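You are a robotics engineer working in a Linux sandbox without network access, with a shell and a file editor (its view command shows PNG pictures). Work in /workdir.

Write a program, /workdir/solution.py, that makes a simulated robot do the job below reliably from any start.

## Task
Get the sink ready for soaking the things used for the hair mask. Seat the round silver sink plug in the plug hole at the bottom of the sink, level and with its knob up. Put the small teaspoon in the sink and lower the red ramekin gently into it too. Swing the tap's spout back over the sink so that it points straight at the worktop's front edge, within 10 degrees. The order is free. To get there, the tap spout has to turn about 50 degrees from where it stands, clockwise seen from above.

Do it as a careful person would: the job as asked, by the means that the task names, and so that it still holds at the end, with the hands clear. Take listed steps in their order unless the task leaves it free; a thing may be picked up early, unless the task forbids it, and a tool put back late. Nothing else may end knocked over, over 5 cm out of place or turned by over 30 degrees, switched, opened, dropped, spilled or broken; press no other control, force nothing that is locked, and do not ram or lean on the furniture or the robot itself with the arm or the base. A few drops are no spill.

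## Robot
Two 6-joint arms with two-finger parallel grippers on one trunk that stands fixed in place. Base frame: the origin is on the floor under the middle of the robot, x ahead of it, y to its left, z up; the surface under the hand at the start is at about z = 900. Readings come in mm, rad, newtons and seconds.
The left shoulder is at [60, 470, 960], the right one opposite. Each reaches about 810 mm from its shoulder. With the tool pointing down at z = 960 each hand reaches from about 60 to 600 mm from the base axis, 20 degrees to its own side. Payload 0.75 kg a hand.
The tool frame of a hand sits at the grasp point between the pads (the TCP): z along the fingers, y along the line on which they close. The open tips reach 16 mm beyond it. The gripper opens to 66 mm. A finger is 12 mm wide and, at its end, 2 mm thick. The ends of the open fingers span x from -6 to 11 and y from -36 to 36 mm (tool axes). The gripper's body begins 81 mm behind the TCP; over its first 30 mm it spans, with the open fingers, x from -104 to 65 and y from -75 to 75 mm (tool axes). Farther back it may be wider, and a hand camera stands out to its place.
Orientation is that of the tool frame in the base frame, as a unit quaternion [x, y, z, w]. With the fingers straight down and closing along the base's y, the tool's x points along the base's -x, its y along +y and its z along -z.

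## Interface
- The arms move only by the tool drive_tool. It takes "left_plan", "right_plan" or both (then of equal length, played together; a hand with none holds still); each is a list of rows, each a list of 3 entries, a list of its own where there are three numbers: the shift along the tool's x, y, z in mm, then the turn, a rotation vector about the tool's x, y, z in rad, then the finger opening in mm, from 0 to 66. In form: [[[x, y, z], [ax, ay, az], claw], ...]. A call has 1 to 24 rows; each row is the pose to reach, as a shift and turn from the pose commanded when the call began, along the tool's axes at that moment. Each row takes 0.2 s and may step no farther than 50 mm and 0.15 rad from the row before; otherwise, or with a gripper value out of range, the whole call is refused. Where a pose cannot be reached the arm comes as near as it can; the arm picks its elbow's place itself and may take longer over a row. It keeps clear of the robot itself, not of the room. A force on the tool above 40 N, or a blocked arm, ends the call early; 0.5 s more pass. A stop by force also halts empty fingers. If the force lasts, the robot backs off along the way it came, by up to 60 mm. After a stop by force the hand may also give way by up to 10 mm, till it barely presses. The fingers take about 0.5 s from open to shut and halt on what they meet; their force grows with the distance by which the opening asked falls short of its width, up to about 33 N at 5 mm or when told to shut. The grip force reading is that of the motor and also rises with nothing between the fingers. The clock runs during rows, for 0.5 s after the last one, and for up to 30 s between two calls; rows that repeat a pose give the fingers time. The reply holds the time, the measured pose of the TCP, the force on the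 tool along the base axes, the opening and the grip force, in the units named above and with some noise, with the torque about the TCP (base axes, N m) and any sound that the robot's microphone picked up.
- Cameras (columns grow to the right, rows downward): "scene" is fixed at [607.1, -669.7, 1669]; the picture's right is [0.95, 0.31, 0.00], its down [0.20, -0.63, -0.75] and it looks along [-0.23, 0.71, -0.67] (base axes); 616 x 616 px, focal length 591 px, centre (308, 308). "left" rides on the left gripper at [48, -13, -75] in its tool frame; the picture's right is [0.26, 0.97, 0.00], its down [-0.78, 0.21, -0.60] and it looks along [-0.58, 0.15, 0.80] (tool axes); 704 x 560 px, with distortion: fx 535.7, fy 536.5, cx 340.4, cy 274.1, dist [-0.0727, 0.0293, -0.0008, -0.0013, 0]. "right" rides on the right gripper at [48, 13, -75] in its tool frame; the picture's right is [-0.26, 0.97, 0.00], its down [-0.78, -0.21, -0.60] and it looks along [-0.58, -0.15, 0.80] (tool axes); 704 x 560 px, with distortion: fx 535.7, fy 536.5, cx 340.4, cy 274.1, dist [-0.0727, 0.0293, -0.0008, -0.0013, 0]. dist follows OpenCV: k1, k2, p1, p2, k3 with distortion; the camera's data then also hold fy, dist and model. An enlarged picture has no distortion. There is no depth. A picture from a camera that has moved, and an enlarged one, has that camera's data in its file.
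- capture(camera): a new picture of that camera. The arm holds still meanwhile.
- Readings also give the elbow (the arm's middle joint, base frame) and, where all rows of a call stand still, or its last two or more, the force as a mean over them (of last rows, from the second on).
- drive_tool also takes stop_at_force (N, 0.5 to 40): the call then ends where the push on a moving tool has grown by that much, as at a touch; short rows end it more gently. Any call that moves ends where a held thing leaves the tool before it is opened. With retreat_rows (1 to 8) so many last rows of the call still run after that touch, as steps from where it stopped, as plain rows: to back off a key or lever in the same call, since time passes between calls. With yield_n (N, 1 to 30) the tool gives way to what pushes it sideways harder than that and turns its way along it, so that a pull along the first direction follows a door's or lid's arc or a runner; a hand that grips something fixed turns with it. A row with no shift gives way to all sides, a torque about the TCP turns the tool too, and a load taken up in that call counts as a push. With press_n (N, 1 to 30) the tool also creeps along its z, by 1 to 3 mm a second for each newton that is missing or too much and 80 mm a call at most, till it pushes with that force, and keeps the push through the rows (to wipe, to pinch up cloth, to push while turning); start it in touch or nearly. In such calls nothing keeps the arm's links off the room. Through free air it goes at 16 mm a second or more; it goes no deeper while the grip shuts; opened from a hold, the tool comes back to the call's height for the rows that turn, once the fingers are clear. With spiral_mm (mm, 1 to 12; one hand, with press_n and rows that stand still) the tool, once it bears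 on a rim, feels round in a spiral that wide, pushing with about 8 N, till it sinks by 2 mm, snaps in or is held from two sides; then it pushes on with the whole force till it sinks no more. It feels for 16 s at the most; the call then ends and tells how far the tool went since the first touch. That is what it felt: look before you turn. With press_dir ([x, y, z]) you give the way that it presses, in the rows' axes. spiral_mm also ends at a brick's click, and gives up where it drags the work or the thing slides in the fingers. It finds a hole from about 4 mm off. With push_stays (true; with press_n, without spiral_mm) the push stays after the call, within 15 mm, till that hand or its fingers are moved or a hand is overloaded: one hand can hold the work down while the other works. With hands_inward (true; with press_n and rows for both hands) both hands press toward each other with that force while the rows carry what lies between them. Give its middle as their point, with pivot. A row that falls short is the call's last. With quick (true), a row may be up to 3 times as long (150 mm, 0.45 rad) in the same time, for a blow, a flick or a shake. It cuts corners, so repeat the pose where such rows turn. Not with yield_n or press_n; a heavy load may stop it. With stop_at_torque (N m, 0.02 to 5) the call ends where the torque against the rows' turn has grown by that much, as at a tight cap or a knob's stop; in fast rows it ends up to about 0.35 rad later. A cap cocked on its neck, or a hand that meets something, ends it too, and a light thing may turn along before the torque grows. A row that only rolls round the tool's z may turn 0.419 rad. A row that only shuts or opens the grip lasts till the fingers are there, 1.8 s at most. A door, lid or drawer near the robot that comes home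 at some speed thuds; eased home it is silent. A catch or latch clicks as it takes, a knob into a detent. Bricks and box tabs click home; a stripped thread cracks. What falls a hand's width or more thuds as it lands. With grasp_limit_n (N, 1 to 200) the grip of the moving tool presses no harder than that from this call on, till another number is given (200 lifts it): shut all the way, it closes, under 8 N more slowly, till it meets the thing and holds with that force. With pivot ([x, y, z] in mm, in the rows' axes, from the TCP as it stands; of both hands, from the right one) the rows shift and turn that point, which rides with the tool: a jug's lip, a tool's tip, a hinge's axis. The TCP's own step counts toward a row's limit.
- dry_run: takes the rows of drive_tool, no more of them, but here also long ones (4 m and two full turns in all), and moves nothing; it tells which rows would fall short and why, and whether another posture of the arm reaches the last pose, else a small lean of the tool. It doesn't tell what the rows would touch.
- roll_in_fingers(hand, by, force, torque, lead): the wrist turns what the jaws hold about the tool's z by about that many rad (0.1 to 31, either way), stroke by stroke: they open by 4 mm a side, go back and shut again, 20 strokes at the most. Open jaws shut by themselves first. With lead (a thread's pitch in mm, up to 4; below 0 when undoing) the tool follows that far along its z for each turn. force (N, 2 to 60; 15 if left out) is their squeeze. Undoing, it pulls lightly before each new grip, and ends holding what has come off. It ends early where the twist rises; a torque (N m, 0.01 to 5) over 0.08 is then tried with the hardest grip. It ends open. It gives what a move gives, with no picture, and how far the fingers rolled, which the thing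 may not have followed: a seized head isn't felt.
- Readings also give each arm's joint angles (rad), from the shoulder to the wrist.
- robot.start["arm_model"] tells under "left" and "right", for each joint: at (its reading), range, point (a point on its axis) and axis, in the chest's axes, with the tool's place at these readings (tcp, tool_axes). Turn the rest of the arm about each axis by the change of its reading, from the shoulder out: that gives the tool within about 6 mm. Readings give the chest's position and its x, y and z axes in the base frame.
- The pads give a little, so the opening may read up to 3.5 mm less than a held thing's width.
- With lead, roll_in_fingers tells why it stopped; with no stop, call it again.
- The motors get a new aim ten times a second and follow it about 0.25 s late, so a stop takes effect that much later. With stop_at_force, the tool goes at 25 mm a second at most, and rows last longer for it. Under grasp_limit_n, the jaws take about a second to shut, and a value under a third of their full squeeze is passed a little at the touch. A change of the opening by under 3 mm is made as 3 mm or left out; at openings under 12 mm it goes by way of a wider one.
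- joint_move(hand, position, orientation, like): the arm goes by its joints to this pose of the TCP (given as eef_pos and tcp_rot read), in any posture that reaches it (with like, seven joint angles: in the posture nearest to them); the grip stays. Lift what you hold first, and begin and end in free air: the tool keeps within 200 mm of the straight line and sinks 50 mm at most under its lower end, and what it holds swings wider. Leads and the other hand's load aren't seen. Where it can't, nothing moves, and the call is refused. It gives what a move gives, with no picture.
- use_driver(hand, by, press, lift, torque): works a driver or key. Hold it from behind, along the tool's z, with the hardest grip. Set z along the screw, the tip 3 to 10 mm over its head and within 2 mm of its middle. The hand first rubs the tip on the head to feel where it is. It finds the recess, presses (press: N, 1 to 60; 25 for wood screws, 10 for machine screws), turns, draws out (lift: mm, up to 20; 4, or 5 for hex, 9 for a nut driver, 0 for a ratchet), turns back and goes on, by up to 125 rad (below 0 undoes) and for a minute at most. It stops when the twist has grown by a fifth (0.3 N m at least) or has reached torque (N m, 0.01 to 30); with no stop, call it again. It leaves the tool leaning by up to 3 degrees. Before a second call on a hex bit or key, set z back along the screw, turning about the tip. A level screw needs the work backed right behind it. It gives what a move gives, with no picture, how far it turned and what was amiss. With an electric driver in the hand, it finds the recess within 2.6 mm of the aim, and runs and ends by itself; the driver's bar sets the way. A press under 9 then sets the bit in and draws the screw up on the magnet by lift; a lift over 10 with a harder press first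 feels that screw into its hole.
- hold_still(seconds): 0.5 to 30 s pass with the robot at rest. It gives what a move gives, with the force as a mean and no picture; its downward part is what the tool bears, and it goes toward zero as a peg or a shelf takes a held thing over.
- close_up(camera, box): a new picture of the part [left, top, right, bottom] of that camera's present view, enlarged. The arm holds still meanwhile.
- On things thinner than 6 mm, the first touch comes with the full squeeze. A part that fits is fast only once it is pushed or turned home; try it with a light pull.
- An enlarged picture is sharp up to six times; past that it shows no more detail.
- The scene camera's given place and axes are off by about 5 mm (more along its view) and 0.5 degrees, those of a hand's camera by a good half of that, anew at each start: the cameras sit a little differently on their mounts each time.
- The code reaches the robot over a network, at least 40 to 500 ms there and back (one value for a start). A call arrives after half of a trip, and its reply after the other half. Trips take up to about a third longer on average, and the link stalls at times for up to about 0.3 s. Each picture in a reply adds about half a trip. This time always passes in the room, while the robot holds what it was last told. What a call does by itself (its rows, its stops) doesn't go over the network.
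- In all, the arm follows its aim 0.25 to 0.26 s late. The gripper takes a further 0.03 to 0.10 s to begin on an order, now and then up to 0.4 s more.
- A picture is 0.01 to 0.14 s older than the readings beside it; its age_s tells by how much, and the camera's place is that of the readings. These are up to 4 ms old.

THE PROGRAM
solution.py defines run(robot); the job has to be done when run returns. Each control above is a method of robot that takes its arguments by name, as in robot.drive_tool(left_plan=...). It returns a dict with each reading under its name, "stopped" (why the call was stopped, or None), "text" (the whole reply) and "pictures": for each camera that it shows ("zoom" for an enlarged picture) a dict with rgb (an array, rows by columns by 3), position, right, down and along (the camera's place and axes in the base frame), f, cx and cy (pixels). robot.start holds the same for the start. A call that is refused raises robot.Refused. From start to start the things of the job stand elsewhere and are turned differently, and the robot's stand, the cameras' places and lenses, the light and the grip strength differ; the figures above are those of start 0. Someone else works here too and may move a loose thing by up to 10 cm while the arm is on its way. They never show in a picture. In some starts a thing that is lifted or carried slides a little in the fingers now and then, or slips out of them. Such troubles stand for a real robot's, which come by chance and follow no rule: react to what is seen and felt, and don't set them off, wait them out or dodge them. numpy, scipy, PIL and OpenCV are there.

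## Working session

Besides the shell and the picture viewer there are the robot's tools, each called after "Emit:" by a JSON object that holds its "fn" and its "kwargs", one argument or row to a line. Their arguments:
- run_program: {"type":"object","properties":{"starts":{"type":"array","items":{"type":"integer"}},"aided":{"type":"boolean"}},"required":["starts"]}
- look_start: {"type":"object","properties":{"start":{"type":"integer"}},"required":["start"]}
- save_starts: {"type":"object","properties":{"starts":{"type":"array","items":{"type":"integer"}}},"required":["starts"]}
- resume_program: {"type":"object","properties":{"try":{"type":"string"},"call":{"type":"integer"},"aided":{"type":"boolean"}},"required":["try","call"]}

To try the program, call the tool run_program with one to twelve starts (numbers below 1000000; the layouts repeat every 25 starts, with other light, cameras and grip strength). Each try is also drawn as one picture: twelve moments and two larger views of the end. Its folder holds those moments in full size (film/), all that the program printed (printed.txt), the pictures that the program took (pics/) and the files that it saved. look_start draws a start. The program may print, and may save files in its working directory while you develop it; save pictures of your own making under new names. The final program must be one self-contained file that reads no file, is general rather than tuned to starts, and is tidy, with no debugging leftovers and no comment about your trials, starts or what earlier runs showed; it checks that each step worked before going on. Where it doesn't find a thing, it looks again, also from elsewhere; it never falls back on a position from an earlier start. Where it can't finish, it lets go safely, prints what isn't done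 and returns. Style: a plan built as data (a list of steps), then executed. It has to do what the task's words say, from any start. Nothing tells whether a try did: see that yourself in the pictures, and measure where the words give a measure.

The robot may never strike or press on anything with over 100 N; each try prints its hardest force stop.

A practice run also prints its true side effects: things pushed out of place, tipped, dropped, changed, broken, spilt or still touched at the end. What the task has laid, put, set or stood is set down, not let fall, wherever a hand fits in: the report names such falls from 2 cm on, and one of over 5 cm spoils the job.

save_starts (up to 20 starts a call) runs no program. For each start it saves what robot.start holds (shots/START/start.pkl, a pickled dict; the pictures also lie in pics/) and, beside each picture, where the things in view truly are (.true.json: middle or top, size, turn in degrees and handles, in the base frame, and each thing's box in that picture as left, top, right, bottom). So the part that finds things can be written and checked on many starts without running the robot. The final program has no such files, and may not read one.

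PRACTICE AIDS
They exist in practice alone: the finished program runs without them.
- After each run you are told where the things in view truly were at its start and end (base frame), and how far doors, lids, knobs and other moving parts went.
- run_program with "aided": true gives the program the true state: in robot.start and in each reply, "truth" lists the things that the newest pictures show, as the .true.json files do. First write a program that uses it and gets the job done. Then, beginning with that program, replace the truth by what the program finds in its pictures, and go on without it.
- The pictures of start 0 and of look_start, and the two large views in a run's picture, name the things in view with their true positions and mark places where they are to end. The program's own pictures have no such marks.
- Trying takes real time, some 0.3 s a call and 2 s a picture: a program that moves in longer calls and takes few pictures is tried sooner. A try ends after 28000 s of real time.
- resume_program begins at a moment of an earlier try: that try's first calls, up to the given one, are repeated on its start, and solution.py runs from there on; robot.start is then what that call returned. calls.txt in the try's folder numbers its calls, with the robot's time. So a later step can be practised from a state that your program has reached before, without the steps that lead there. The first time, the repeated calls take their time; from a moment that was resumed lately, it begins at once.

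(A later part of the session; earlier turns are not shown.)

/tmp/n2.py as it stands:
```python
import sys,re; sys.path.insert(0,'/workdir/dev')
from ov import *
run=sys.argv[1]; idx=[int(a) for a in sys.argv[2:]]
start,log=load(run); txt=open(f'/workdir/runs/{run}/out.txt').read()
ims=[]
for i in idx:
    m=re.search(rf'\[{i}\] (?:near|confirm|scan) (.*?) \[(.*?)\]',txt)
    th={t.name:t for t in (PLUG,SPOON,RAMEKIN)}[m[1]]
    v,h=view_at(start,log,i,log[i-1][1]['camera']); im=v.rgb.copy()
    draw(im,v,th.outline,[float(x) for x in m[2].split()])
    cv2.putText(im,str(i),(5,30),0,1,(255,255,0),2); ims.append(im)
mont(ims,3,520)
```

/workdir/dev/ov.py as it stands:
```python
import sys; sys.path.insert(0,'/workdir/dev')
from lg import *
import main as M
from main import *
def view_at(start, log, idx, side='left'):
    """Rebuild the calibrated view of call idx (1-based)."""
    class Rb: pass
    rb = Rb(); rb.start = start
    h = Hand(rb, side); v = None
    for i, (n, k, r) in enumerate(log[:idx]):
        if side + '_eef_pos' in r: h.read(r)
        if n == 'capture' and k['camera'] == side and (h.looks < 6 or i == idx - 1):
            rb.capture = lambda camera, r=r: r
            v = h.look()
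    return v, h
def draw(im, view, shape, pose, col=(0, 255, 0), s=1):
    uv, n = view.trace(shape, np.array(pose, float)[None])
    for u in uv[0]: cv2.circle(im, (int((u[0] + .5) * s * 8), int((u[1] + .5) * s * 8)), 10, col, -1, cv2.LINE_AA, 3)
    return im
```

Emit:
{"fn": "run_program", "kwargs": {
  "starts": [40,43,41,49,17,11]
}}

```text
start 40: the program ran to its end; ended at 224 s after 172 calls; force stops 0; side effects: none; picture: runs/025_start40/film.png
truly, at the start (base frame, mm): plug middle [283.0, 66.0, 913.0], turned -43.0 degrees; kitchen sink plug hole top [575.0, 278.0, 730.0], turned -90.0 degrees; teaspoon middle [275.0, 221.0, 907.0], turned -107.0 degrees; sink bowl middle [547.0, 278.0, 742.0], turned -90.0 degrees; ramekin middle [285.0, -59.0, 923.0], turned 105.0 degrees; tap spout middle [730.0, 218.0, 1172.0], turned to 50.0 degrees (shut 0.0, open 60.0); dish brush middle [420.0, 625.0, 920.0], turned 2.0 degrees; ramekin middle [550.0, -375.0, 923.0], turned -90.0 degrees; silicone spatula middle [518.0, -590.0, 906.0], turned -87.0 degrees; kitchen scale tare button middle [523.0, -281.0, 919.0], slid to -0.0 (shut 0.0, open 2.0); egg bowl middle [675.0, -490.0, 934.0], turned -90.0 degrees; egg middle [680.0, -469.0, 927.0], turned 84.0 degrees; egg middle [680.0, -510.0, 928.0], turned -83.0 degrees; sponge middle [650.0, 615.0, 916.0]
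truly, at the end (base frame, mm): plug middle [576.0, 278.0, 744.0], turned -3.0 degrees; kitchen sink plug hole top [575.0, 278.0, 730.0], turned -90.0 degrees; teaspoon middle [489.0, 374.0, 737.0], turned 6.0 degrees; sink bowl middle [547.0, 278.0, 742.0], turned -90.0 degrees; ramekin middle [488.0, 161.0, 753.0], turned 159.0 degrees; tap spout middle [702.0, 279.0, 1172.0], turned to -1.0 degrees (shut 0.0, open 60.0); dish brush middle [420.0, 625.0, 920.0], turned 2.0 degrees; ramekin middle [550.0, -375.0, 923.0], turned -90.0 degrees; silicone spatula middle [518.0, -590.0, 906.0], turned -87.0 degrees; kitchen scale tare button middle [523.0, -281.0, 919.0], slid to -0.0 (shut 0.0, open 2.0); egg bowl middle [675.0, -490.0, 934.0], turned -90.0 degrees; egg middle [680.0, -469.0, 927.0], turned 84.0 degrees; egg middle [680.0, -510.0, 928.0], turned -83.0 degrees
truly, parts that move: tap spout turns from 0 (shut) to 60 (open) degrees: 50 at the start, -1 to 50 on the way, -1 at the end; kitchen scale tare button slides from 0 (shut) to 2 (open) mm: -0 at the start, -0 to -0 on the way, -0 at the end; tap lever turns from 0 (shut) to 40 (open) degrees: 0 at the start, 0 to 0 on the way, 0 at the end; kettle switch turns from 0 (shut) to 14 (open) degrees: 0 at the start, 0 to 0 on the way, 0 at the end

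start 43: the program ran to its end; ended at 239 s after 176 calls; force stops 0; side effects: none; picture: runs/025_start43/film.png
truly, at the start (base frame, mm): plug middle [294.0, 205.0, 915.0], turned -179.0 degrees; kitchen sink plug hole top [575.0, 328.0, 730.0], turned -90.0 degrees; teaspoon middle [283.0, 413.0, 907.0], turned 66.0 degrees; sink bowl middle [547.0, 328.0, 742.0], turned -90.0 degrees; ramekin middle [287.0, 9.0, 923.0], turned 59.0 degrees; tap spout middle [730.0, 268.0, 1172.0], turned to 50.0 degrees (shut 0.0, open 60.0); dish brush middle [420.0, 675.0, 920.0], turned 2.0 degrees; silicone spatula middle [518.0, -540.0, 906.0], turned -87.0 degrees; ramekin middle [550.0, -325.0, 923.0], turned -90.0 degrees; kitchen scale tare button middle [523.0, -231.0, 919.0], slid to -0.0 (shut 0.0, open 2.0); spoon middle [585.0, -645.0, 909.0], turned -82.0 degrees; egg bowl middle [675.0, -440.0, 934.0], turned -90.0 degrees; egg middle [680.0, -460.0, 928.0], turned -83.0 degrees; egg middle [680.0, -419.0, 927.0], turned 84.0 degrees
truly, at the end (base frame, mm): plug middle [575.0, 329.0, 744.0], turned -155.0 degrees; kitchen sink plug hole top [575.0, 328.0, 730.0], turned -90.0 degrees; teaspoon middle [484.0, 420.0, 737.0], turned 5.0 degrees; sink bowl middle [547.0, 328.0, 742.0], turned -90.0 degrees; ramekin middle [491.0, 212.0, 753.0], turned 132.0 degrees; tap spout middle [702.0, 327.0, 1172.0], turned to 0.4 degrees (shut 0.0, open 60.0); dish brush middle [420.0, 675.0, 920.0], turned 2.0 degrees; silicone spatula middle [518.0, -540.0, 906.0], turned -87.0 degrees; ramekin middle [550.0, -325.0, 923.0], turned -90.0 degrees; kitchen scale tare button middle [523.0, -231.0, 919.0], slid to -0.0 (shut 0.0, open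 2.0); spoon middle [585.0, -645.0, 909.0], turned -82.0 degrees; egg bowl middle [675.0, -440.0, 934.0], turned -90.0 degrees; egg middle [680.0, -460.0, 928.0], turned -83.0 degrees; egg middle [680.0, -419.0, 927.0], turned 84.0 degrees
truly, parts that move: tap spout turns from 0 (shut) to 60 (open) degrees: 50 at the start, 0.4 to 50 on the way, 0.4 at the end; kitchen scale tare button slides from 0 (shut) to 2 (open) mm: -0 at the start, -0 to -0 on the way, -0 at the end; tap lever turns from 0 (shut) to 40 (open) degrees: 0 at the start, 0 to 0 on the way, 0 at the end; kettle switch turns from 0 (shut) to 14 (open) degrees: 0 at the start, 0 to 0 on the way, 0 at the end

start 41: the program ran to its end; ended at 603 s after 469 calls; force stops 0; side effects: none; picture: runs/025_start41/film.png
truly, at the start (base frame, mm): plug middle [276.0, 144.0, 913.0], turned 112.0 degrees; kitchen sink plug hole top [575.0, 278.0, 730.0], turned -90.0 degrees; teaspoon middle [271.0, 288.0, 908.0], turned -135.0 degrees; sink bowl middle [547.0, 278.0, 742.0], turned -90.0 degrees; ramekin middle [319.0, -76.0, 923.0], turned 84.0 degrees; tap spout middle [730.0, 218.0, 1172.0], turned to 50.0 degrees (shut 0.0, open 60.0); dish brush middle [420.0, 625.0, 920.0], turned 2.0 degrees; ramekin middle [550.0, -375.0, 923.0], turned -90.0 degrees; silicone spatula middle [518.0, -590.0, 906.0], turned -87.0 degrees; kitchen scale tare button middle [523.0, -281.0, 919.0], slid to -0.0 (shut 0.0, open 2.0); egg bowl middle [675.0, -490.0, 934.0], turned -90.0 degrees; egg middle [680.0, -469.0, 927.0], turned 84.0 degrees; egg middle [680.0, -510.0, 928.0], turned -83.0 degrees; sponge middle [650.0, 615.0, 916.0]
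truly, at the end (base frame, mm): plug middle [482.0, 173.0, 774.0], turned -145.0 degrees; kitchen sink plug hole top [575.0, 278.0, 730.0], turned -90.0 degrees; teaspoon middle [503.0, 369.0, 737.0], turned -175.0 degrees; sink bowl middle [547.0, 278.0, 742.0], turned -90.0 degrees; ramekin middle [486.0, 168.0, 753.0], turned 78.0 degrees; tap spout middle [702.0, 278.0, 1172.0], turned to -0.4 degrees (shut 0.0, open 60.0); ramekin middle [550.0, -375.0, 923.0], turned -90.0 degrees; silicone spatula middle [518.0, -590.0, 906.0], turned -87.0 degrees; kitchen scale tare button middle [523.0, -281.0, 919.0], slid to -0.0 (shut 0.0, open 2.0); egg bowl middle [675.0, -490.0, 934.0], turned -90.0 degrees; egg middle [680.0, -469.0, 927.0], turned 84.0 degrees; egg middle [680.0, -510.0, 928.0], turned -83.0 degrees
truly, parts that move: tap spout turns from 0 (shut) to 60 (open) degrees: 50 at the start, -0.4 to 50.1 on the way, -0.4 at the end; kitchen scale tare button slides from 0 (shut) to 2 (open) mm: -0 at the start, -0 to -0 on the way, -0 at the end; tap lever turns from 0 (shut) to 40 (open) degrees: 0 at the start, 0 to 0 on the way, 0 at the end; kettle lid turns from 0 (shut) to 82 (open) degrees: -0 at the start, -0 to -0 on the way, -0 at the end

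start 49: the program ran to its end; ended at 396 s after 265 calls; force stops 0; side effects: none; picture: runs/025_start49/film.png
truly, at the start (base frame, mm): plug middle [265.0, 125.0, 913.0], turned -117.0 degrees; kitchen sink plug hole top [575.0, 278.0, 730.0], turned -90.0 degrees; teaspoon middle [266.0, 321.0, 907.0], turned -94.0 degrees; sink bowl middle [547.0, 278.0, 742.0], turned -90.0 degrees; ramekin middle [317.0, -124.0, 923.0], turned -92.0 degrees; tap spout middle [730.0, 218.0, 1172.0], turned to 50.0 degrees (shut 0.0, open 60.0); dish brush middle [420.0, 625.0, 920.0], turned 2.0 degrees; ramekin middle [550.0, -375.0, 923.0], turned -90.0 degrees; silicone spatula middle [518.0, -590.0, 906.0], turned -87.0 degrees; kitchen scale tare button middle [523.0, -281.0, 919.0], slid to -0.0 (shut 0.0, open 2.0); egg bowl middle [675.0, -490.0, 934.0], turned -90.0 degrees; egg middle [680.0, -469.0, 927.0], turned 84.0 degrees; egg middle [680.0, -510.0, 928.0], turned -83.0 degrees
truly, at the end (base frame, mm): plug middle [572.0, 281.0, 744.0], turned -90.0 degrees; kitchen sink plug hole top [575.0, 278.0, 730.0], turned -90.0 degrees; teaspoon middle [486.0, 372.0, 737.0], turned 4.0 degrees; sink bowl middle [547.0, 278.0, 742.0], turned -90.0 degrees; ramekin middle [483.0, 162.0, 753.0], turned -101.0 degrees; tap spout middle [702.0, 280.0, 1172.0], turned to -1.7 degrees (shut 0.0, open 60.0); dish brush middle [420.0, 625.0, 920.0], turned 2.0 degrees; ramekin middle [550.0, -375.0, 923.0], turned -90.0 degrees; silicone spatula middle [518.0, -590.0, 906.0], turned -87.0 degrees; kitchen scale tare button middle [523.0, -281.0, 919.0], slid to -0.0 (shut 0.0, open 2.0); egg bowl middle [675.0, -490.0, 934.0], turned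 -90.0 degrees; egg middle [680.0, -469.0, 927.0], turned 84.0 degrees; egg middle [680.0, -510.0, 928.0], turned -83.0 degrees
truly, parts that move: tap spout turns from 0 (shut) to 60 (open) degrees: 50 at the start, -1.7 to 50.1 on the way, -1.7 at the end; kitchen scale tare button slides from 0 (shut) to 2 (open) mm: -0 at the start, -0 to -0 on the way, -0 at the end; tap lever turns from 0 (shut) to 40 (open) degrees: 0 at the start, 0 to 0 on the way, 0 at the end; kettle switch turns from 0 (shut) to 14 (open) degrees: 0 at the start, 0 to 0 on the way, 0 at the end

start 17: the program ran to its end; ended at 328 s after 216 calls; force stops 0; side effects: none; picture: runs/025_start17/film.png
truly, at the start (base frame, mm): plug middle [258.0, 39.0, 913.0], turned -178.0 degrees; kitchen sink plug hole top [575.0, 228.0, 730.0], turned -90.0 degrees; teaspoon middle [288.0, 318.0, 907.0], turned -80.0 degrees; sink bowl middle [547.0, 228.0, 742.0], turned -90.0 degrees; ramekin middle [371.0, -97.0, 923.0], turned -24.0 degrees; tap spout middle [730.0, 168.0, 1172.0], turned to 50.0 degrees (shut 0.0, open 60.0); dish brush middle [420.0, 575.0, 920.0], turned 2.0 degrees; ramekin middle [550.0, -425.0, 923.0], turned -90.0 degrees; kitchen scale tare button middle [523.0, -331.0, 919.0], slid to -0.0 (shut 0.0, open 2.0); silicone spatula middle [518.0, -640.0, 906.0], turned -87.0 degrees; sponge middle [650.0, 565.0, 916.0]; kitchen scale middle [605.0, -270.0, 909.0], turned -86.0 degrees; egg bowl middle [675.0, -540.0, 934.0], turned -90.0 degrees; egg middle [680.0, -519.0, 927.0], turned 84.0 degrees
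truly, at the end (base frame, mm): plug middle [575.0, 229.0, 743.0], turned -139.0 degrees; kitchen sink plug hole top [575.0, 228.0, 730.0], turned -90.0 degrees; teaspoon middle [488.0, 325.0, 737.0], turned 0.0 degrees; sink bowl middle [547.0, 228.0, 742.0], turned -90.0 degrees; ramekin middle [485.0, 116.0, 753.0], turned -6.0 degrees; tap spout middle [702.0, 232.0, 1172.0], turned to -2.8 degrees (shut 0.0, open 60.0); dish brush middle [420.0, 575.0, 920.0], turned 2.0 degrees; ramekin middle [550.0, -425.0, 923.0], turned -90.0 degrees; kitchen scale tare button middle [523.0, -331.0, 919.0], slid to -0.0 (shut 0.0, open 2.0); silicone spatula middle [518.0, -640.0, 906.0], turned -87.0 degrees; sponge middle [650.0, 565.0, 916.0]; kitchen scale middle [605.0, -270.0, 909.0], turned -86.0 degrees; egg bowl middle [675.0, -540.0, 934.0], turned -90.0 degrees; egg middle [680.0, -519.0, 927.0], turned 84.0 degrees; egg middle [680.0, -560.0, 928.0], turned -83.0 degrees
truly, parts that move: tap spout turns from 0 (shut) to 60 (open) degrees: 50 at the start, -2.8 to 50 on the way, -2.8 at the end; kitchen scale tare button slides from 0 (shut) to 2 (open) mm: -0 at the start, -0 to -0 on the way, -0 at the end; tap lever turns from 0 (shut) to 40 (open) degrees: 0 at the start, 0 to 0 on the way, 0 at the end; top left kitchen unit drawer slides from 0 (shut) to 475 (open) mm: 0 at the start, 0 to 0 on the way, 0 at the end; kettle switch turns from 0 (shut) to 14 (open) degrees: 0 at the start, 0 to 0 on the way, 0 at the end

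start 11: the program ran to its end; ended at 264 s after 179 calls; force stops 0; side effects: none; picture: runs/025_start11/film.png
truly, at the start (base frame, mm): plug middle [278.0, 232.0, 913.0], turned -98.0 degrees; kitchen sink plug hole top [575.0, 278.0, 730.0], turned -90.0 degrees; teaspoon middle [296.0, 393.0, 907.0], turned 79.0 degrees; sink bowl middle [547.0, 278.0, 742.0], turned -90.0 degrees; ramekin middle [306.0, -49.0, 923.0], turned 43.0 degrees; tap spout middle [730.0, 218.0, 1172.0], turned to 50.0 degrees (shut 0.0, open 60.0); dish brush middle [420.0, 625.0, 920.0], turned 2.0 degrees; ramekin middle [550.0, -375.0, 923.0], turned -90.0 degrees; silicone spatula middle [518.0, -590.0, 906.0], turned -87.0 degrees; kitchen scale tare button middle [523.0, -281.0, 919.0], slid to -0.0 (shut 0.0, open 2.0); egg bowl middle [675.0, -490.0, 934.0], turned -90.0 degrees; egg middle [680.0, -469.0, 927.0], turned 84.0 degrees; egg middle [680.0, -510.0, 928.0], turned -83.0 degrees; sponge middle [650.0, 615.0, 916.0]
truly, at the end (base frame, mm): plug middle [575.0, 279.0, 744.0], turned -65.0 degrees; kitchen sink plug hole top [575.0, 278.0, 730.0], turned -90.0 degrees; teaspoon middle [501.0, 380.0, 737.0], turned 177.0 degrees; sink bowl middle [547.0, 278.0, 742.0], turned -90.0 degrees; ramekin middle [482.0, 167.0, 753.0], turned 72.0 degrees; tap spout middle [702.0, 279.0, 1172.0], turned to -0.9 degrees (shut 0.0, open 60.0); dish brush middle [420.0, 625.0, 920.0], turned 2.0 degrees; ramekin middle [550.0, -375.0, 923.0], turned -90.0 degrees; silicone spatula middle [518.0, -590.0, 906.0], turned -87.0 degrees; kitchen scale tare button middle [523.0, -281.0, 919.0], slid to -0.0 (shut 0.0, open 2.0); egg bowl middle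 [675.0, -490.0, 934.0], turned -90.0 degrees; egg middle [680.0, -469.0, 927.0], turned 84.0 degrees; egg middle [680.0, -510.0, 928.0], turned -83.0 degrees; sponge middle [650.0, 615.0, 916.0]
truly, parts that move: tap spout turns from 0 (shut) to 60 (open) degrees: 50 at the start, -0.9 to 50 on the way, -0.9 at the end; kitchen scale tare button slides from 0 (shut) to 2 (open) mm: -0 at the start, -0 to -0 on the way, -0 at the end; tap lever turns from 0 (shut) to 40 (open) degrees: 0 at the start, 0 to 0 on the way, 0 at the end; kettle switch turns from 0 (shut) to 14 (open) degrees: 0 at the start, 0 to 0 on the way, 0 at the end
```

```bash
cd /workdir && cat runs/025_start41/out.txt | cut -c1-170; echo; grep -v -E "near|confirm|touch|spot|Done" runs/025_start49/out.txt | cut -c1-170
```

```text
[10] hole [576.98 280.35 732.41] True yaw -0.004
[10] Done: find the sink and its plug hole
[12] Done: clear the scene camera's view
[20] Done: look over the worktop
[22] confirm plug [267.28 134.72 900.95  -0.03   0.03  -0.  ] 0.84
[25] near plug [272.12 140.22 902.77  -0.03   0.02  -0.  ]
[27] near plug [272.48 139.76 902.7   -0.04   0.02   0.  ]
[29] near plug [273.03 140.58 902.98  -0.04   0.03   0.  ]
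[32] gripped plug left 19.3 turn -1 tilt 20
[35] Setback while trying to seat the plug in the plug hole: it slipped out of the fingers
[40] confirm plug [339.52 158.27 764.91   0.04  -0.09  -0.  ] 0.28
[42] scan plug [549.25 249.98 760.86  -0.03  -0.07  -0.  ] 0.38
[44] scan plug [568.33 272.07 762.89   0.01  -0.    -0.  ] 0.64
[47] confirm plug [557.52 267.63 757.57  -0.    -0.05   0.  ] 0.61
[49] near plug [548.22 279.82 765.9   -0.05   0.05  -0.  ]
[53] near plug [546.61 283.34 767.2   -0.04  -0.05  -0.  ]
[57] near plug [559.38 281.3  752.99  -0.03  -0.03  -0.  ]
[61] Setback while trying to seat the plug in the plug hole: the plug is not where it was
[65] confirm plug [587.22 268.09 708.01  -0.01  -0.    -0.  ] 0.49
[67] confirm plug [561.8  279.63 756.24  -0.01  -0.     0.  ] 0.59
[69] scan plug [575.56 256.49 725.34  -0.07  -0.04   0.  ] 0.58
[71] confirm plug [559.65 265.05 757.49  -0.01  -0.05   0.  ] 0.55
[74] scan plug [567.92 272.4  762.28   0.01  -0.     0.  ] 0.66
[77] confirm plug [557.69 267.65 757.82  -0.01  -0.05  -0.  ] 0.62
[79] near plug [548.25 279.88 765.69  -0.05   0.05  -0.  ]
[83] near plug [546.76 283.03 764.81  -0.07   0.01  -0.  ]
[87] near plug [546.7  283.82 766.24  -0.07   0.01  -0.  ]
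[89] Setback while trying to seat the plug in the plug hole: the plug is not where it was
[93] confirm plug [562.43 269.33 753.16  -0.03  -0.03   0.  ] 0.47
[96] scan plug [567.41 272.18 760.57   0.01  -0.01  -0.  ] 0.62
[99] confirm plug [560.65 280.08 754.55  -0.03  -0.05   0.  ] 0.59
[101] scan plug [574.01 258.13 730.71  -0.06  -0.01   0.  ] 0.58
[103] confirm plug [558.31 278.95 758.35   0.    -0.02  -0.  ] 0.61
[105] confirm plug [556.3  269.48 755.66  -0.05  -0.07  -0.  ] 0.53
[108] scan plug [402.56 449.53 699.    -0.01  -0.01   0.  ] 0.11
[110] scan plug [662.86 443.4  757.6   -0.02   0.03  -0.  ] 0.25
[112] scan plug [545.34 250.24 764.94  -0.05   0.04   0.  ] 0.47
[115] confirm plug [554.69 266.71 752.02   0.06  -0.04  -0.  ] 0.52
[117] scan plug [554.95 260.19 756.5   -0.01   0.01   0.  ] 0.50
[119] confirm plug [556.41 267.62 751.12   0.06  -0.06  -0.  ] 0.72
[121] near plug [548.48 280.2  764.19  -0.04  -0.04  -0.  ]
[125] near plug [547.38 283.5  764.34  -0.07   0.    -0.  ]
[127] near plug [549.1  283.18 764.81  -0.06   0.03  -0.  ]
[132] Setback while trying to seat the plug in the plug hole: the fingers shut to 0.0 mm
[136] confirm plug [561.97 282.87 755.27   0.     0.     0.  ] 0.45
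[138] scan plug [557.22 267.26 766.62   0.05   0.    -0.  ] 0.59
[140] confirm plug [558.33 279.73 755.48  -0.03  -0.02  -0.  ] 0.48
[143] scan plug [567.54 272.14 762.18   0.01  -0.    -0.  ] 0.67
[146] confirm plug [557.78 267.74 757.48  -0.01  -0.05  -0.  ] 0.64
[148] near plug [548.73 279.71 765.74  -0.04   0.05  -0.  ]
[152] near plug [547.04 282.98 764.89  -0.07   0.01  -0.  ]
[156] near plug [546.64 283.94 766.07  -0.07   0.01  -0.  ]
[158] near plug [554.55 285.57 755.54  -0.02   0.01   0.  ]
[163] Setback while trying to seat the plug in the plug hole: the fingers shut to 0.0 mm
[167] confirm plug [587.34 268.13 709.28  -0.02   0.01  -0.  ] 0.44
[169] scan plug [575.78 256.67 726.57  -0.07  -0.03   0.  ] 0.57
[171] confirm plug [560.1  265.19 757.59   0.01  -0.06  -0.  ] 0.54
[174] scan plug [568.02 271.67 764.63   0.04  -0.01  -0.  ] 0.69
[177] confirm plug [557.09 267.81 757.62  -0.    -0.05   0.  ] 0.62
[179] near plug [548.63 279.34 765.92  -0.04   0.05  -0.  ]
[183] near plug [546.75 282.72 765.42  -0.06   0.01  -0.  ]
[188] near plug [546.76 283.93 768.14  -0.04  -0.05   0.  ]
[190] near plug [553.38 285.44 755.34  -0.02  -0.    -0.  ]
[194] Setback while trying to seat the plug in the plug hole: the fingers shut to 0.0 mm
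[199] confirm teaspoon [267.8  274.88 898.82  -0.25  -0.24   3.95] 0.81
[202] near teaspoon [267.37 286.13 898.1    0.     0.     3.94]
[205] near teaspoon [267.95 286.22 898.56   0.     0.     3.94]
[218] touch 2.3 op 24.2
[219] gripped teaspoon left 5.0 turn 86 tilt 0
[219] spot [-75.  95.   0.] 5
[242] touch -1.6 op 5.0
[250] confirm teaspoon [502.85 365.09 735.39   0.27   0.07   3.25] 0.86
[250] Done: put the teaspoon in the sink
[253] confirm red ramekin [308.62 -79.43 909.31  -0.01   0.03   0.  ] 1.00
[255] Setback while trying to lower the red ramekin into the sink: the red ramekin is not where it was
[259] confirm red ramekin [ 378.05 -131.09  910.41    0.      0.08    0.  ] 0.97
[262] confirm red ramekin [ 393.36 -140.99  898.68   -0.02   -0.      0.  ] 0.99
[264] near red ramekin [ 395.32 -137.64  899.5    -0.01   -0.01    0.  ]
[269] near red ramekin [ 396.66 -134.62  896.57    0.04    0.      0.  ]
[273] gripped red ramekin right 5.5 turn 5 tilt 0
[295] touch -4.4 op 5.4
[302] confirm red ramekin [283.96 -43.19 903.21  -0.03   0.01   0.  ] 0.99
[304] near red ramekin [290.5  -40.37 899.59  -0.08  -0.04   0.  ]
[306] near red ramekin [290.49 -40.03 899.85  -0.08  -0.04   0.  ]
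[310] gripped red ramekin left 5.0 turn 57 tilt 0
[310] spot [ -90. -115.    0.] 5
[333] touch -0.6 op 4.6
[341] confirm red ramekin [482.31 160.34 736.15  -0.02   0.01  -0.  ] 1.00
[341] Done: lower the red ramekin into the sink
[345] seat plug None [553.38 285.44 755.34  -0.02  -0.    -0.  ]
[349] confirm plug [587.59 266.58 706.68  -0.01   0.     0.  ] 0.45
[351] scan plug [557.53 267.82 764.94   0.07  -0.     0.  ] 0.56
[353] confirm plug [558.22 280.53 755.9   -0.05  -0.02  -0.  ] 0.52
[356] scan plug [564.21 271.23 763.04  -0.01   0.04   0.  ] 0.53
[359] confirm plug [559.65 279.57 754.4   -0.04  -0.05   0.  ] 0.59
[362] scan plug [663.69 442.69 756.94  -0.01   0.03   0.  ] 0.23
[364] scan plug [456.76 328.35 696.71  -0.02   0.    -0.  ] 0.15
[367] scan plug [554.19 259.69 758.13  -0.01   0.02   0.  ] 0.50
[371] confirm plug [554.35 278.63 757.86  -0.02  -0.02   0.  ] 0.52
[374] scan plug [552.03 250.7  760.39  -0.04  -0.     0.  ] 0.41
[383] survey [('plug', array([331.2, 170.4,   0. ]))]
[385] confirm plug [335.88 165.62 903.88  -0.03   0.06   0.  ] 0.83
[388] near plug [339.69 171.63 904.54  -0.03   0.05   0.  ]
[390] near plug [339.87 172.   905.41  -0.04   0.06   0.  ]
[392] near plug [340.45 172.81 905.15  -0.04   0.04   0.  ]
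[395] gripped plug left 19.1 turn -1 tilt 20
[398] Setback while trying to see that the plug is still seated: it slipped out of the fingers
[403] seat plug None [527.7  262.09 732.41   0.     0.     0.39]
[407] confirm plug [557.37 267.11 757.47   0.    -0.01  -0.  ] 0.43
[410] scan plug [566.67 271.05 765.29   0.02   0.01  -0.  ] 0.66
[413] confirm plug [559.59 280.33 756.68  -0.03  -0.03   0.  ] 0.55
[415] scan plug [584.49 257.69 708.76   0.02   0.02  -0.  ] 0.57
[417] confirm plug [560.05 278.24 757.41  -0.02  -0.01  -0.  ] 0.55
[419] confirm plug [563.03 268.6  755.65  -0.03   0.01  -0.  ] 0.50
[422] scan plug [557.39 257.94 744.31  -0.05  -0.03   0.  ] 0.44
[425] scan plug [553.61 259.3  758.13  -0.02   0.02   0.  ] 0.52
[429] confirm plug [556.04 267.35 752.07   0.05  -0.05  -0.  ] 0.69
[431] near plug [548.15 280.21 765.08  -0.05  -0.03  -0.  ]
[436] near plug [547.1  283.37 765.73  -0.05   0.02   0.  ]
[440] near plug [559.84 281.49 752.03  -0.04  -0.04  -0.  ]
[446] Setback while trying to see that the plug is still seated: the plug is not where it was
[451] spout 49.8 0.93
[468] spout -0.6 0.89
[468] Done: swing the spout straight
[469] Done: take the hands clear
[469] Not done: seat the plug in the plug hole
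[469] Not done: see that the plug is still seated
[469] cpu 42

[10] hole [574.19 279.59 728.37] True yaw 0.004
[33] gripped plug left 19.6 turn 1 tilt 20
[36] Setback while trying to seat the plug in the plug hole: it slipped out of the fingers
[51] gripped plug left 19.0 turn 1 tilt 20
[77] seat plug [-3.   2.5  0. ] [572.03 284.02 729.36   0.02   0.03  -0.  ]
[83] Setback while trying to put the teaspoon in the sink: the teaspoon is not where it was
[110] gripped teaspoon left 4.9 turn -47 tilt 0
[113] Setback while trying to put the teaspoon in the sink: it slipped out of the fingers
[138] gripped teaspoon left 5.3 turn -48 tilt 0
[180] gripped red ramekin right 5.6 turn 4 tilt 0
[212] gripped red ramekin left 4.4 turn 58 tilt 0
[244] seat plug [-2.5  2.5  0. ] [572.01 284.36 729.44   0.01   0.02  -0.  ]
[247] spout 49.2 0.89
[264] spout -2.0 0.85
[265] cpu 22
```

View /workdir/runs/025_start41/film.png

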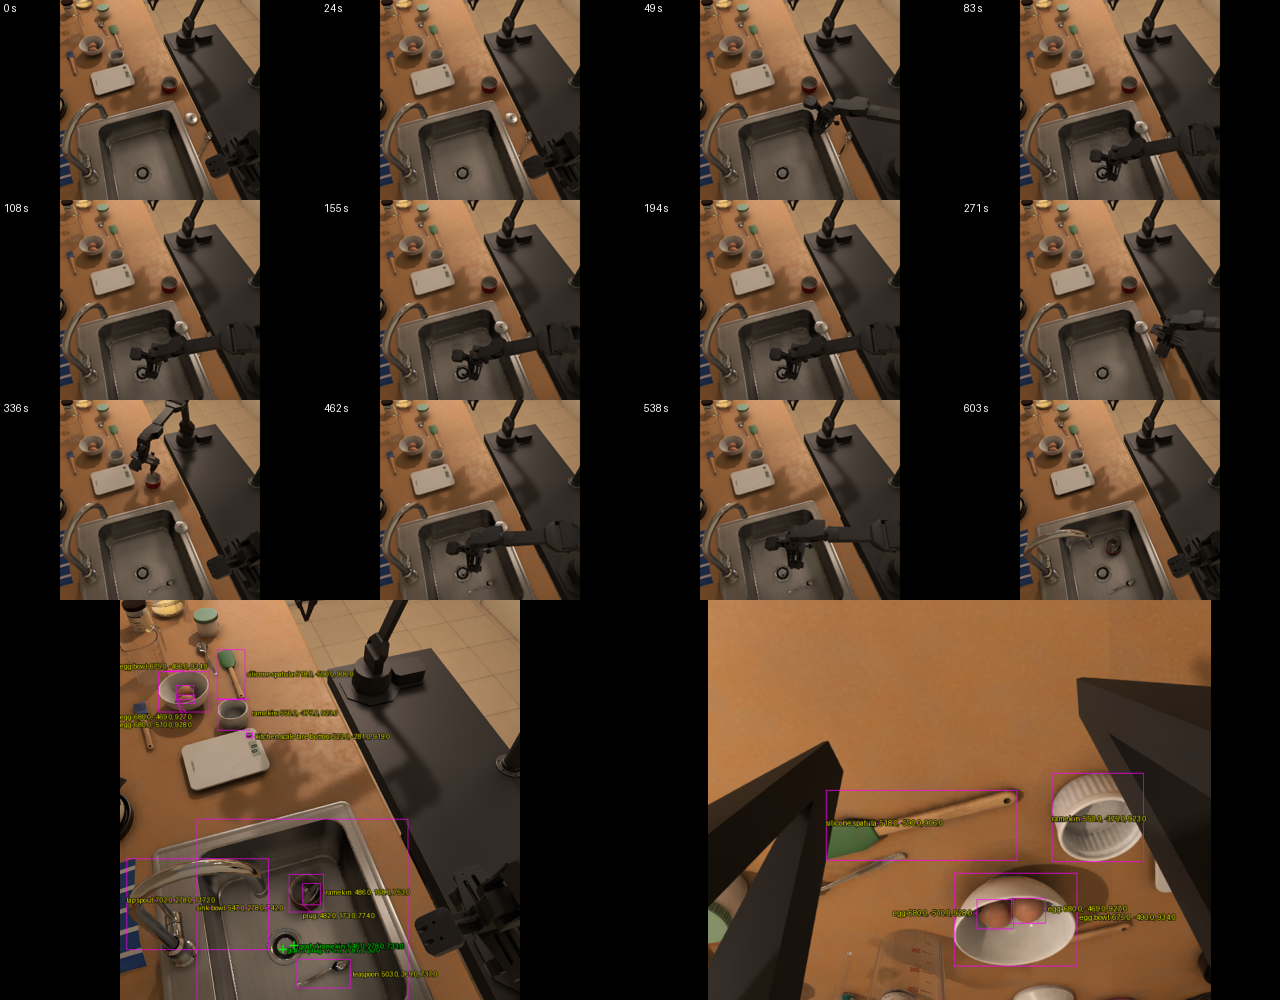

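```bash
cd /workdir; python3 dev/lg.py 025_start41 30 39 | cut -c1-230; python3 dev/lg.py 025_start41 394 400 | cut -c1-230;  python3 dev/lg.py 025_start49 32 38 | cut -c1-230; python3 dev/lg.py 025_start49 109 115 | cut -c1-230; python3 /tmp/n2.py 025_start41 40 44 47 49 119 127 385 388 22
```

```text
30 l 2 d [ 0.2 -1.8 -8.1] g 66 | at [272.7 142.7 935. ] y-58 t20 F [ 1 -2  7] op 66.0 
31 l 1 d [-0.5 -0.4 -1.7] g 66 | at [272.3 143.  931.9] y-58 t20 F [ 1 -1  7] op 66.0 
32 l 3 d [0. 0. 0.] g 0 | at [272.4 143.  931.4] y-58 t20 F [-2  2  4] op 19.3 
33 l 4 d [ 0.5 -1.5 33.4] g 0 | at [270.5 146.7 947.6] y-58 t17 F [  2   0 -11] op 19.3 
34 l 2 d [ 0.2 -0.8 17.3] g 0 | at [271.3 145.5 964.2] y-58 t17 F [ 3 -1 -9] op 19.3 
35 l 20 d [264.3 202.2   2.5] g 0 | at [370.5 192.2 978.9] y-46 t20 F [-3  2 -2] op 0.0 stopped in row 8 (left hand): the held thing left the tool; the comman
36 l 3 d [0. 0. 0.] g 20 | at [370.4 192.2 979. ] y-46 t20 F [1 0 0] op 20.0 
37 l 6 d [-10.8  11.2  47.5] g 20 | at [ 357.8  204.4 1014.7] y-46 t18 F [ 0 -1 -9] op 20.0 
38 l 3 d [0. 0. 0.] g 66 | at [ 358.3  203.7 1017.5] y-46 t18 F [ 5 -5 -2] op 65.8 
39 l 10 d [  0.3   0.6 -30.3] g 66 | at [ 373.3  190.5 1007.5] y-42 t25 F [-16  16  -8] op 65.8 
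394 l 1 d [ 0.8  0.2 -1.8] g 66 | at [339.3 174.2 935.7] y-48 t21 F [-1 -2  7] op 65.6 
395 l 3 d [0. 0. 0.] g 0 | at [339.5 173.8 934.4] y-48 t21 F [-4  2  3] op 19.1 
396 l 4 d [ 0.6 -0.8 30.5] g 0 | at [336.9 177.1 945.2] y-48 t18 F [  0  -1 -11] op 19.1 
397 l 3 d [ 0.4 -0.5 19.7] g 0 | at [336.4 177.8 965.7] y-48 t18 F [ 0  0 -9] op 19.1 
398 l 15 d [175.8 186.8  -0.7] g 0 | at [526.  262.9 980.2] y-26 t20 F [ 7 -2  4] op 0.0 stopped in row 11 (left hand): the held thing left the tool; the comma
399 l 3 d [0. 0. 0.] g 20 | at [526.1 263.1 980. ] y-26 t20 F [ 6 -2  3] op 20.0 
400 l 6 d [-14.5   7.1  47.3] g 20 | at [ 509.4  270.5 1012. ] y-26 t19 F [ 1  0 -8] op 20.0 
32 l 1 d [ 0.1 -1.3 -0. ] g 66 | at [267.2 132.9 925.8] y-58 t20 F [-2  6  2] op 66.0 
33 l 3 d [0. 0. 0.] g 0 | at [267.  132.4 926. ] y-58 t20 F [-2  4  3] op 19.6 
34 l 5 d [ 0.3 -1.3 38.9] g 0 | at [266.9 131.9 951.4] y-58 t18 F [  0   0 -10] op 19.6 
35 l 2 d [ 0.1 -0.4 13.5] g 0 | at [266.9 131.8 964.5] y-58 t18 F [ 2  0 -9] op 19.6 
36 l 20 d [274.7 200.2   3.1] g 0 | at [342.9 167.3 979.1] y-48 t20 F [-1  1  0] op 0.0 stopped in row 7 (left hand): the held thing left the tool; the comman
37 l 3 d [0. 0. 0.] g 20 | at [342.9 167.3 979.1] y-48 t20 F [0 1 0] op 20.1 
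38 l 6 d [-10.5  11.7  47.4] g 20 | at [ 331.   178.  1017.1] y-48 t18 F [ 0  0 -8] op 20.1 
109 l 1 d [ 0.9 -1.7  7.7] g 24 | at [285.1 273.8 916.1] y-88 t1 F [-3  2 -4] op 24.1 
110 l 3 d [0. 0. 0.] g 0 | at [285.4 273.8 916.3] y-88 t1 F [-3  1  0] op 4.9 
111 l 4 d [ 0.4 -0.2 35.2] g 0 | at [285.  274.3 943.8] y-88 t1 F [ 0 -2 -9] op 4.9 
112 l 1 d [ 0.1 -0.1  7.7] g 0 | at [284.9 274.8 951.4] y-88 t1 F [ 1 -1 -8] op 4.9 
113 l 21 d [164.5 151.5  -0.7] g 0 | at [318.8 291.1 960.5] y-72 t1 F [-5  3 -4] op 0.0 stopped in row 6 (left hand): the held thing left the tool; the comman
114 l 3 d [0. 0. 0.] g 20 | at [318.8 291.2 960.7] y-72 t1 F [-4  4 -2] op 20.1 
115 l 6 d [ 0.2  0.3 50. ] g 20 | at [ 317.7  292.1 1003.1] y-72 t1 F [ 0  0 -8] op 20.1 
```

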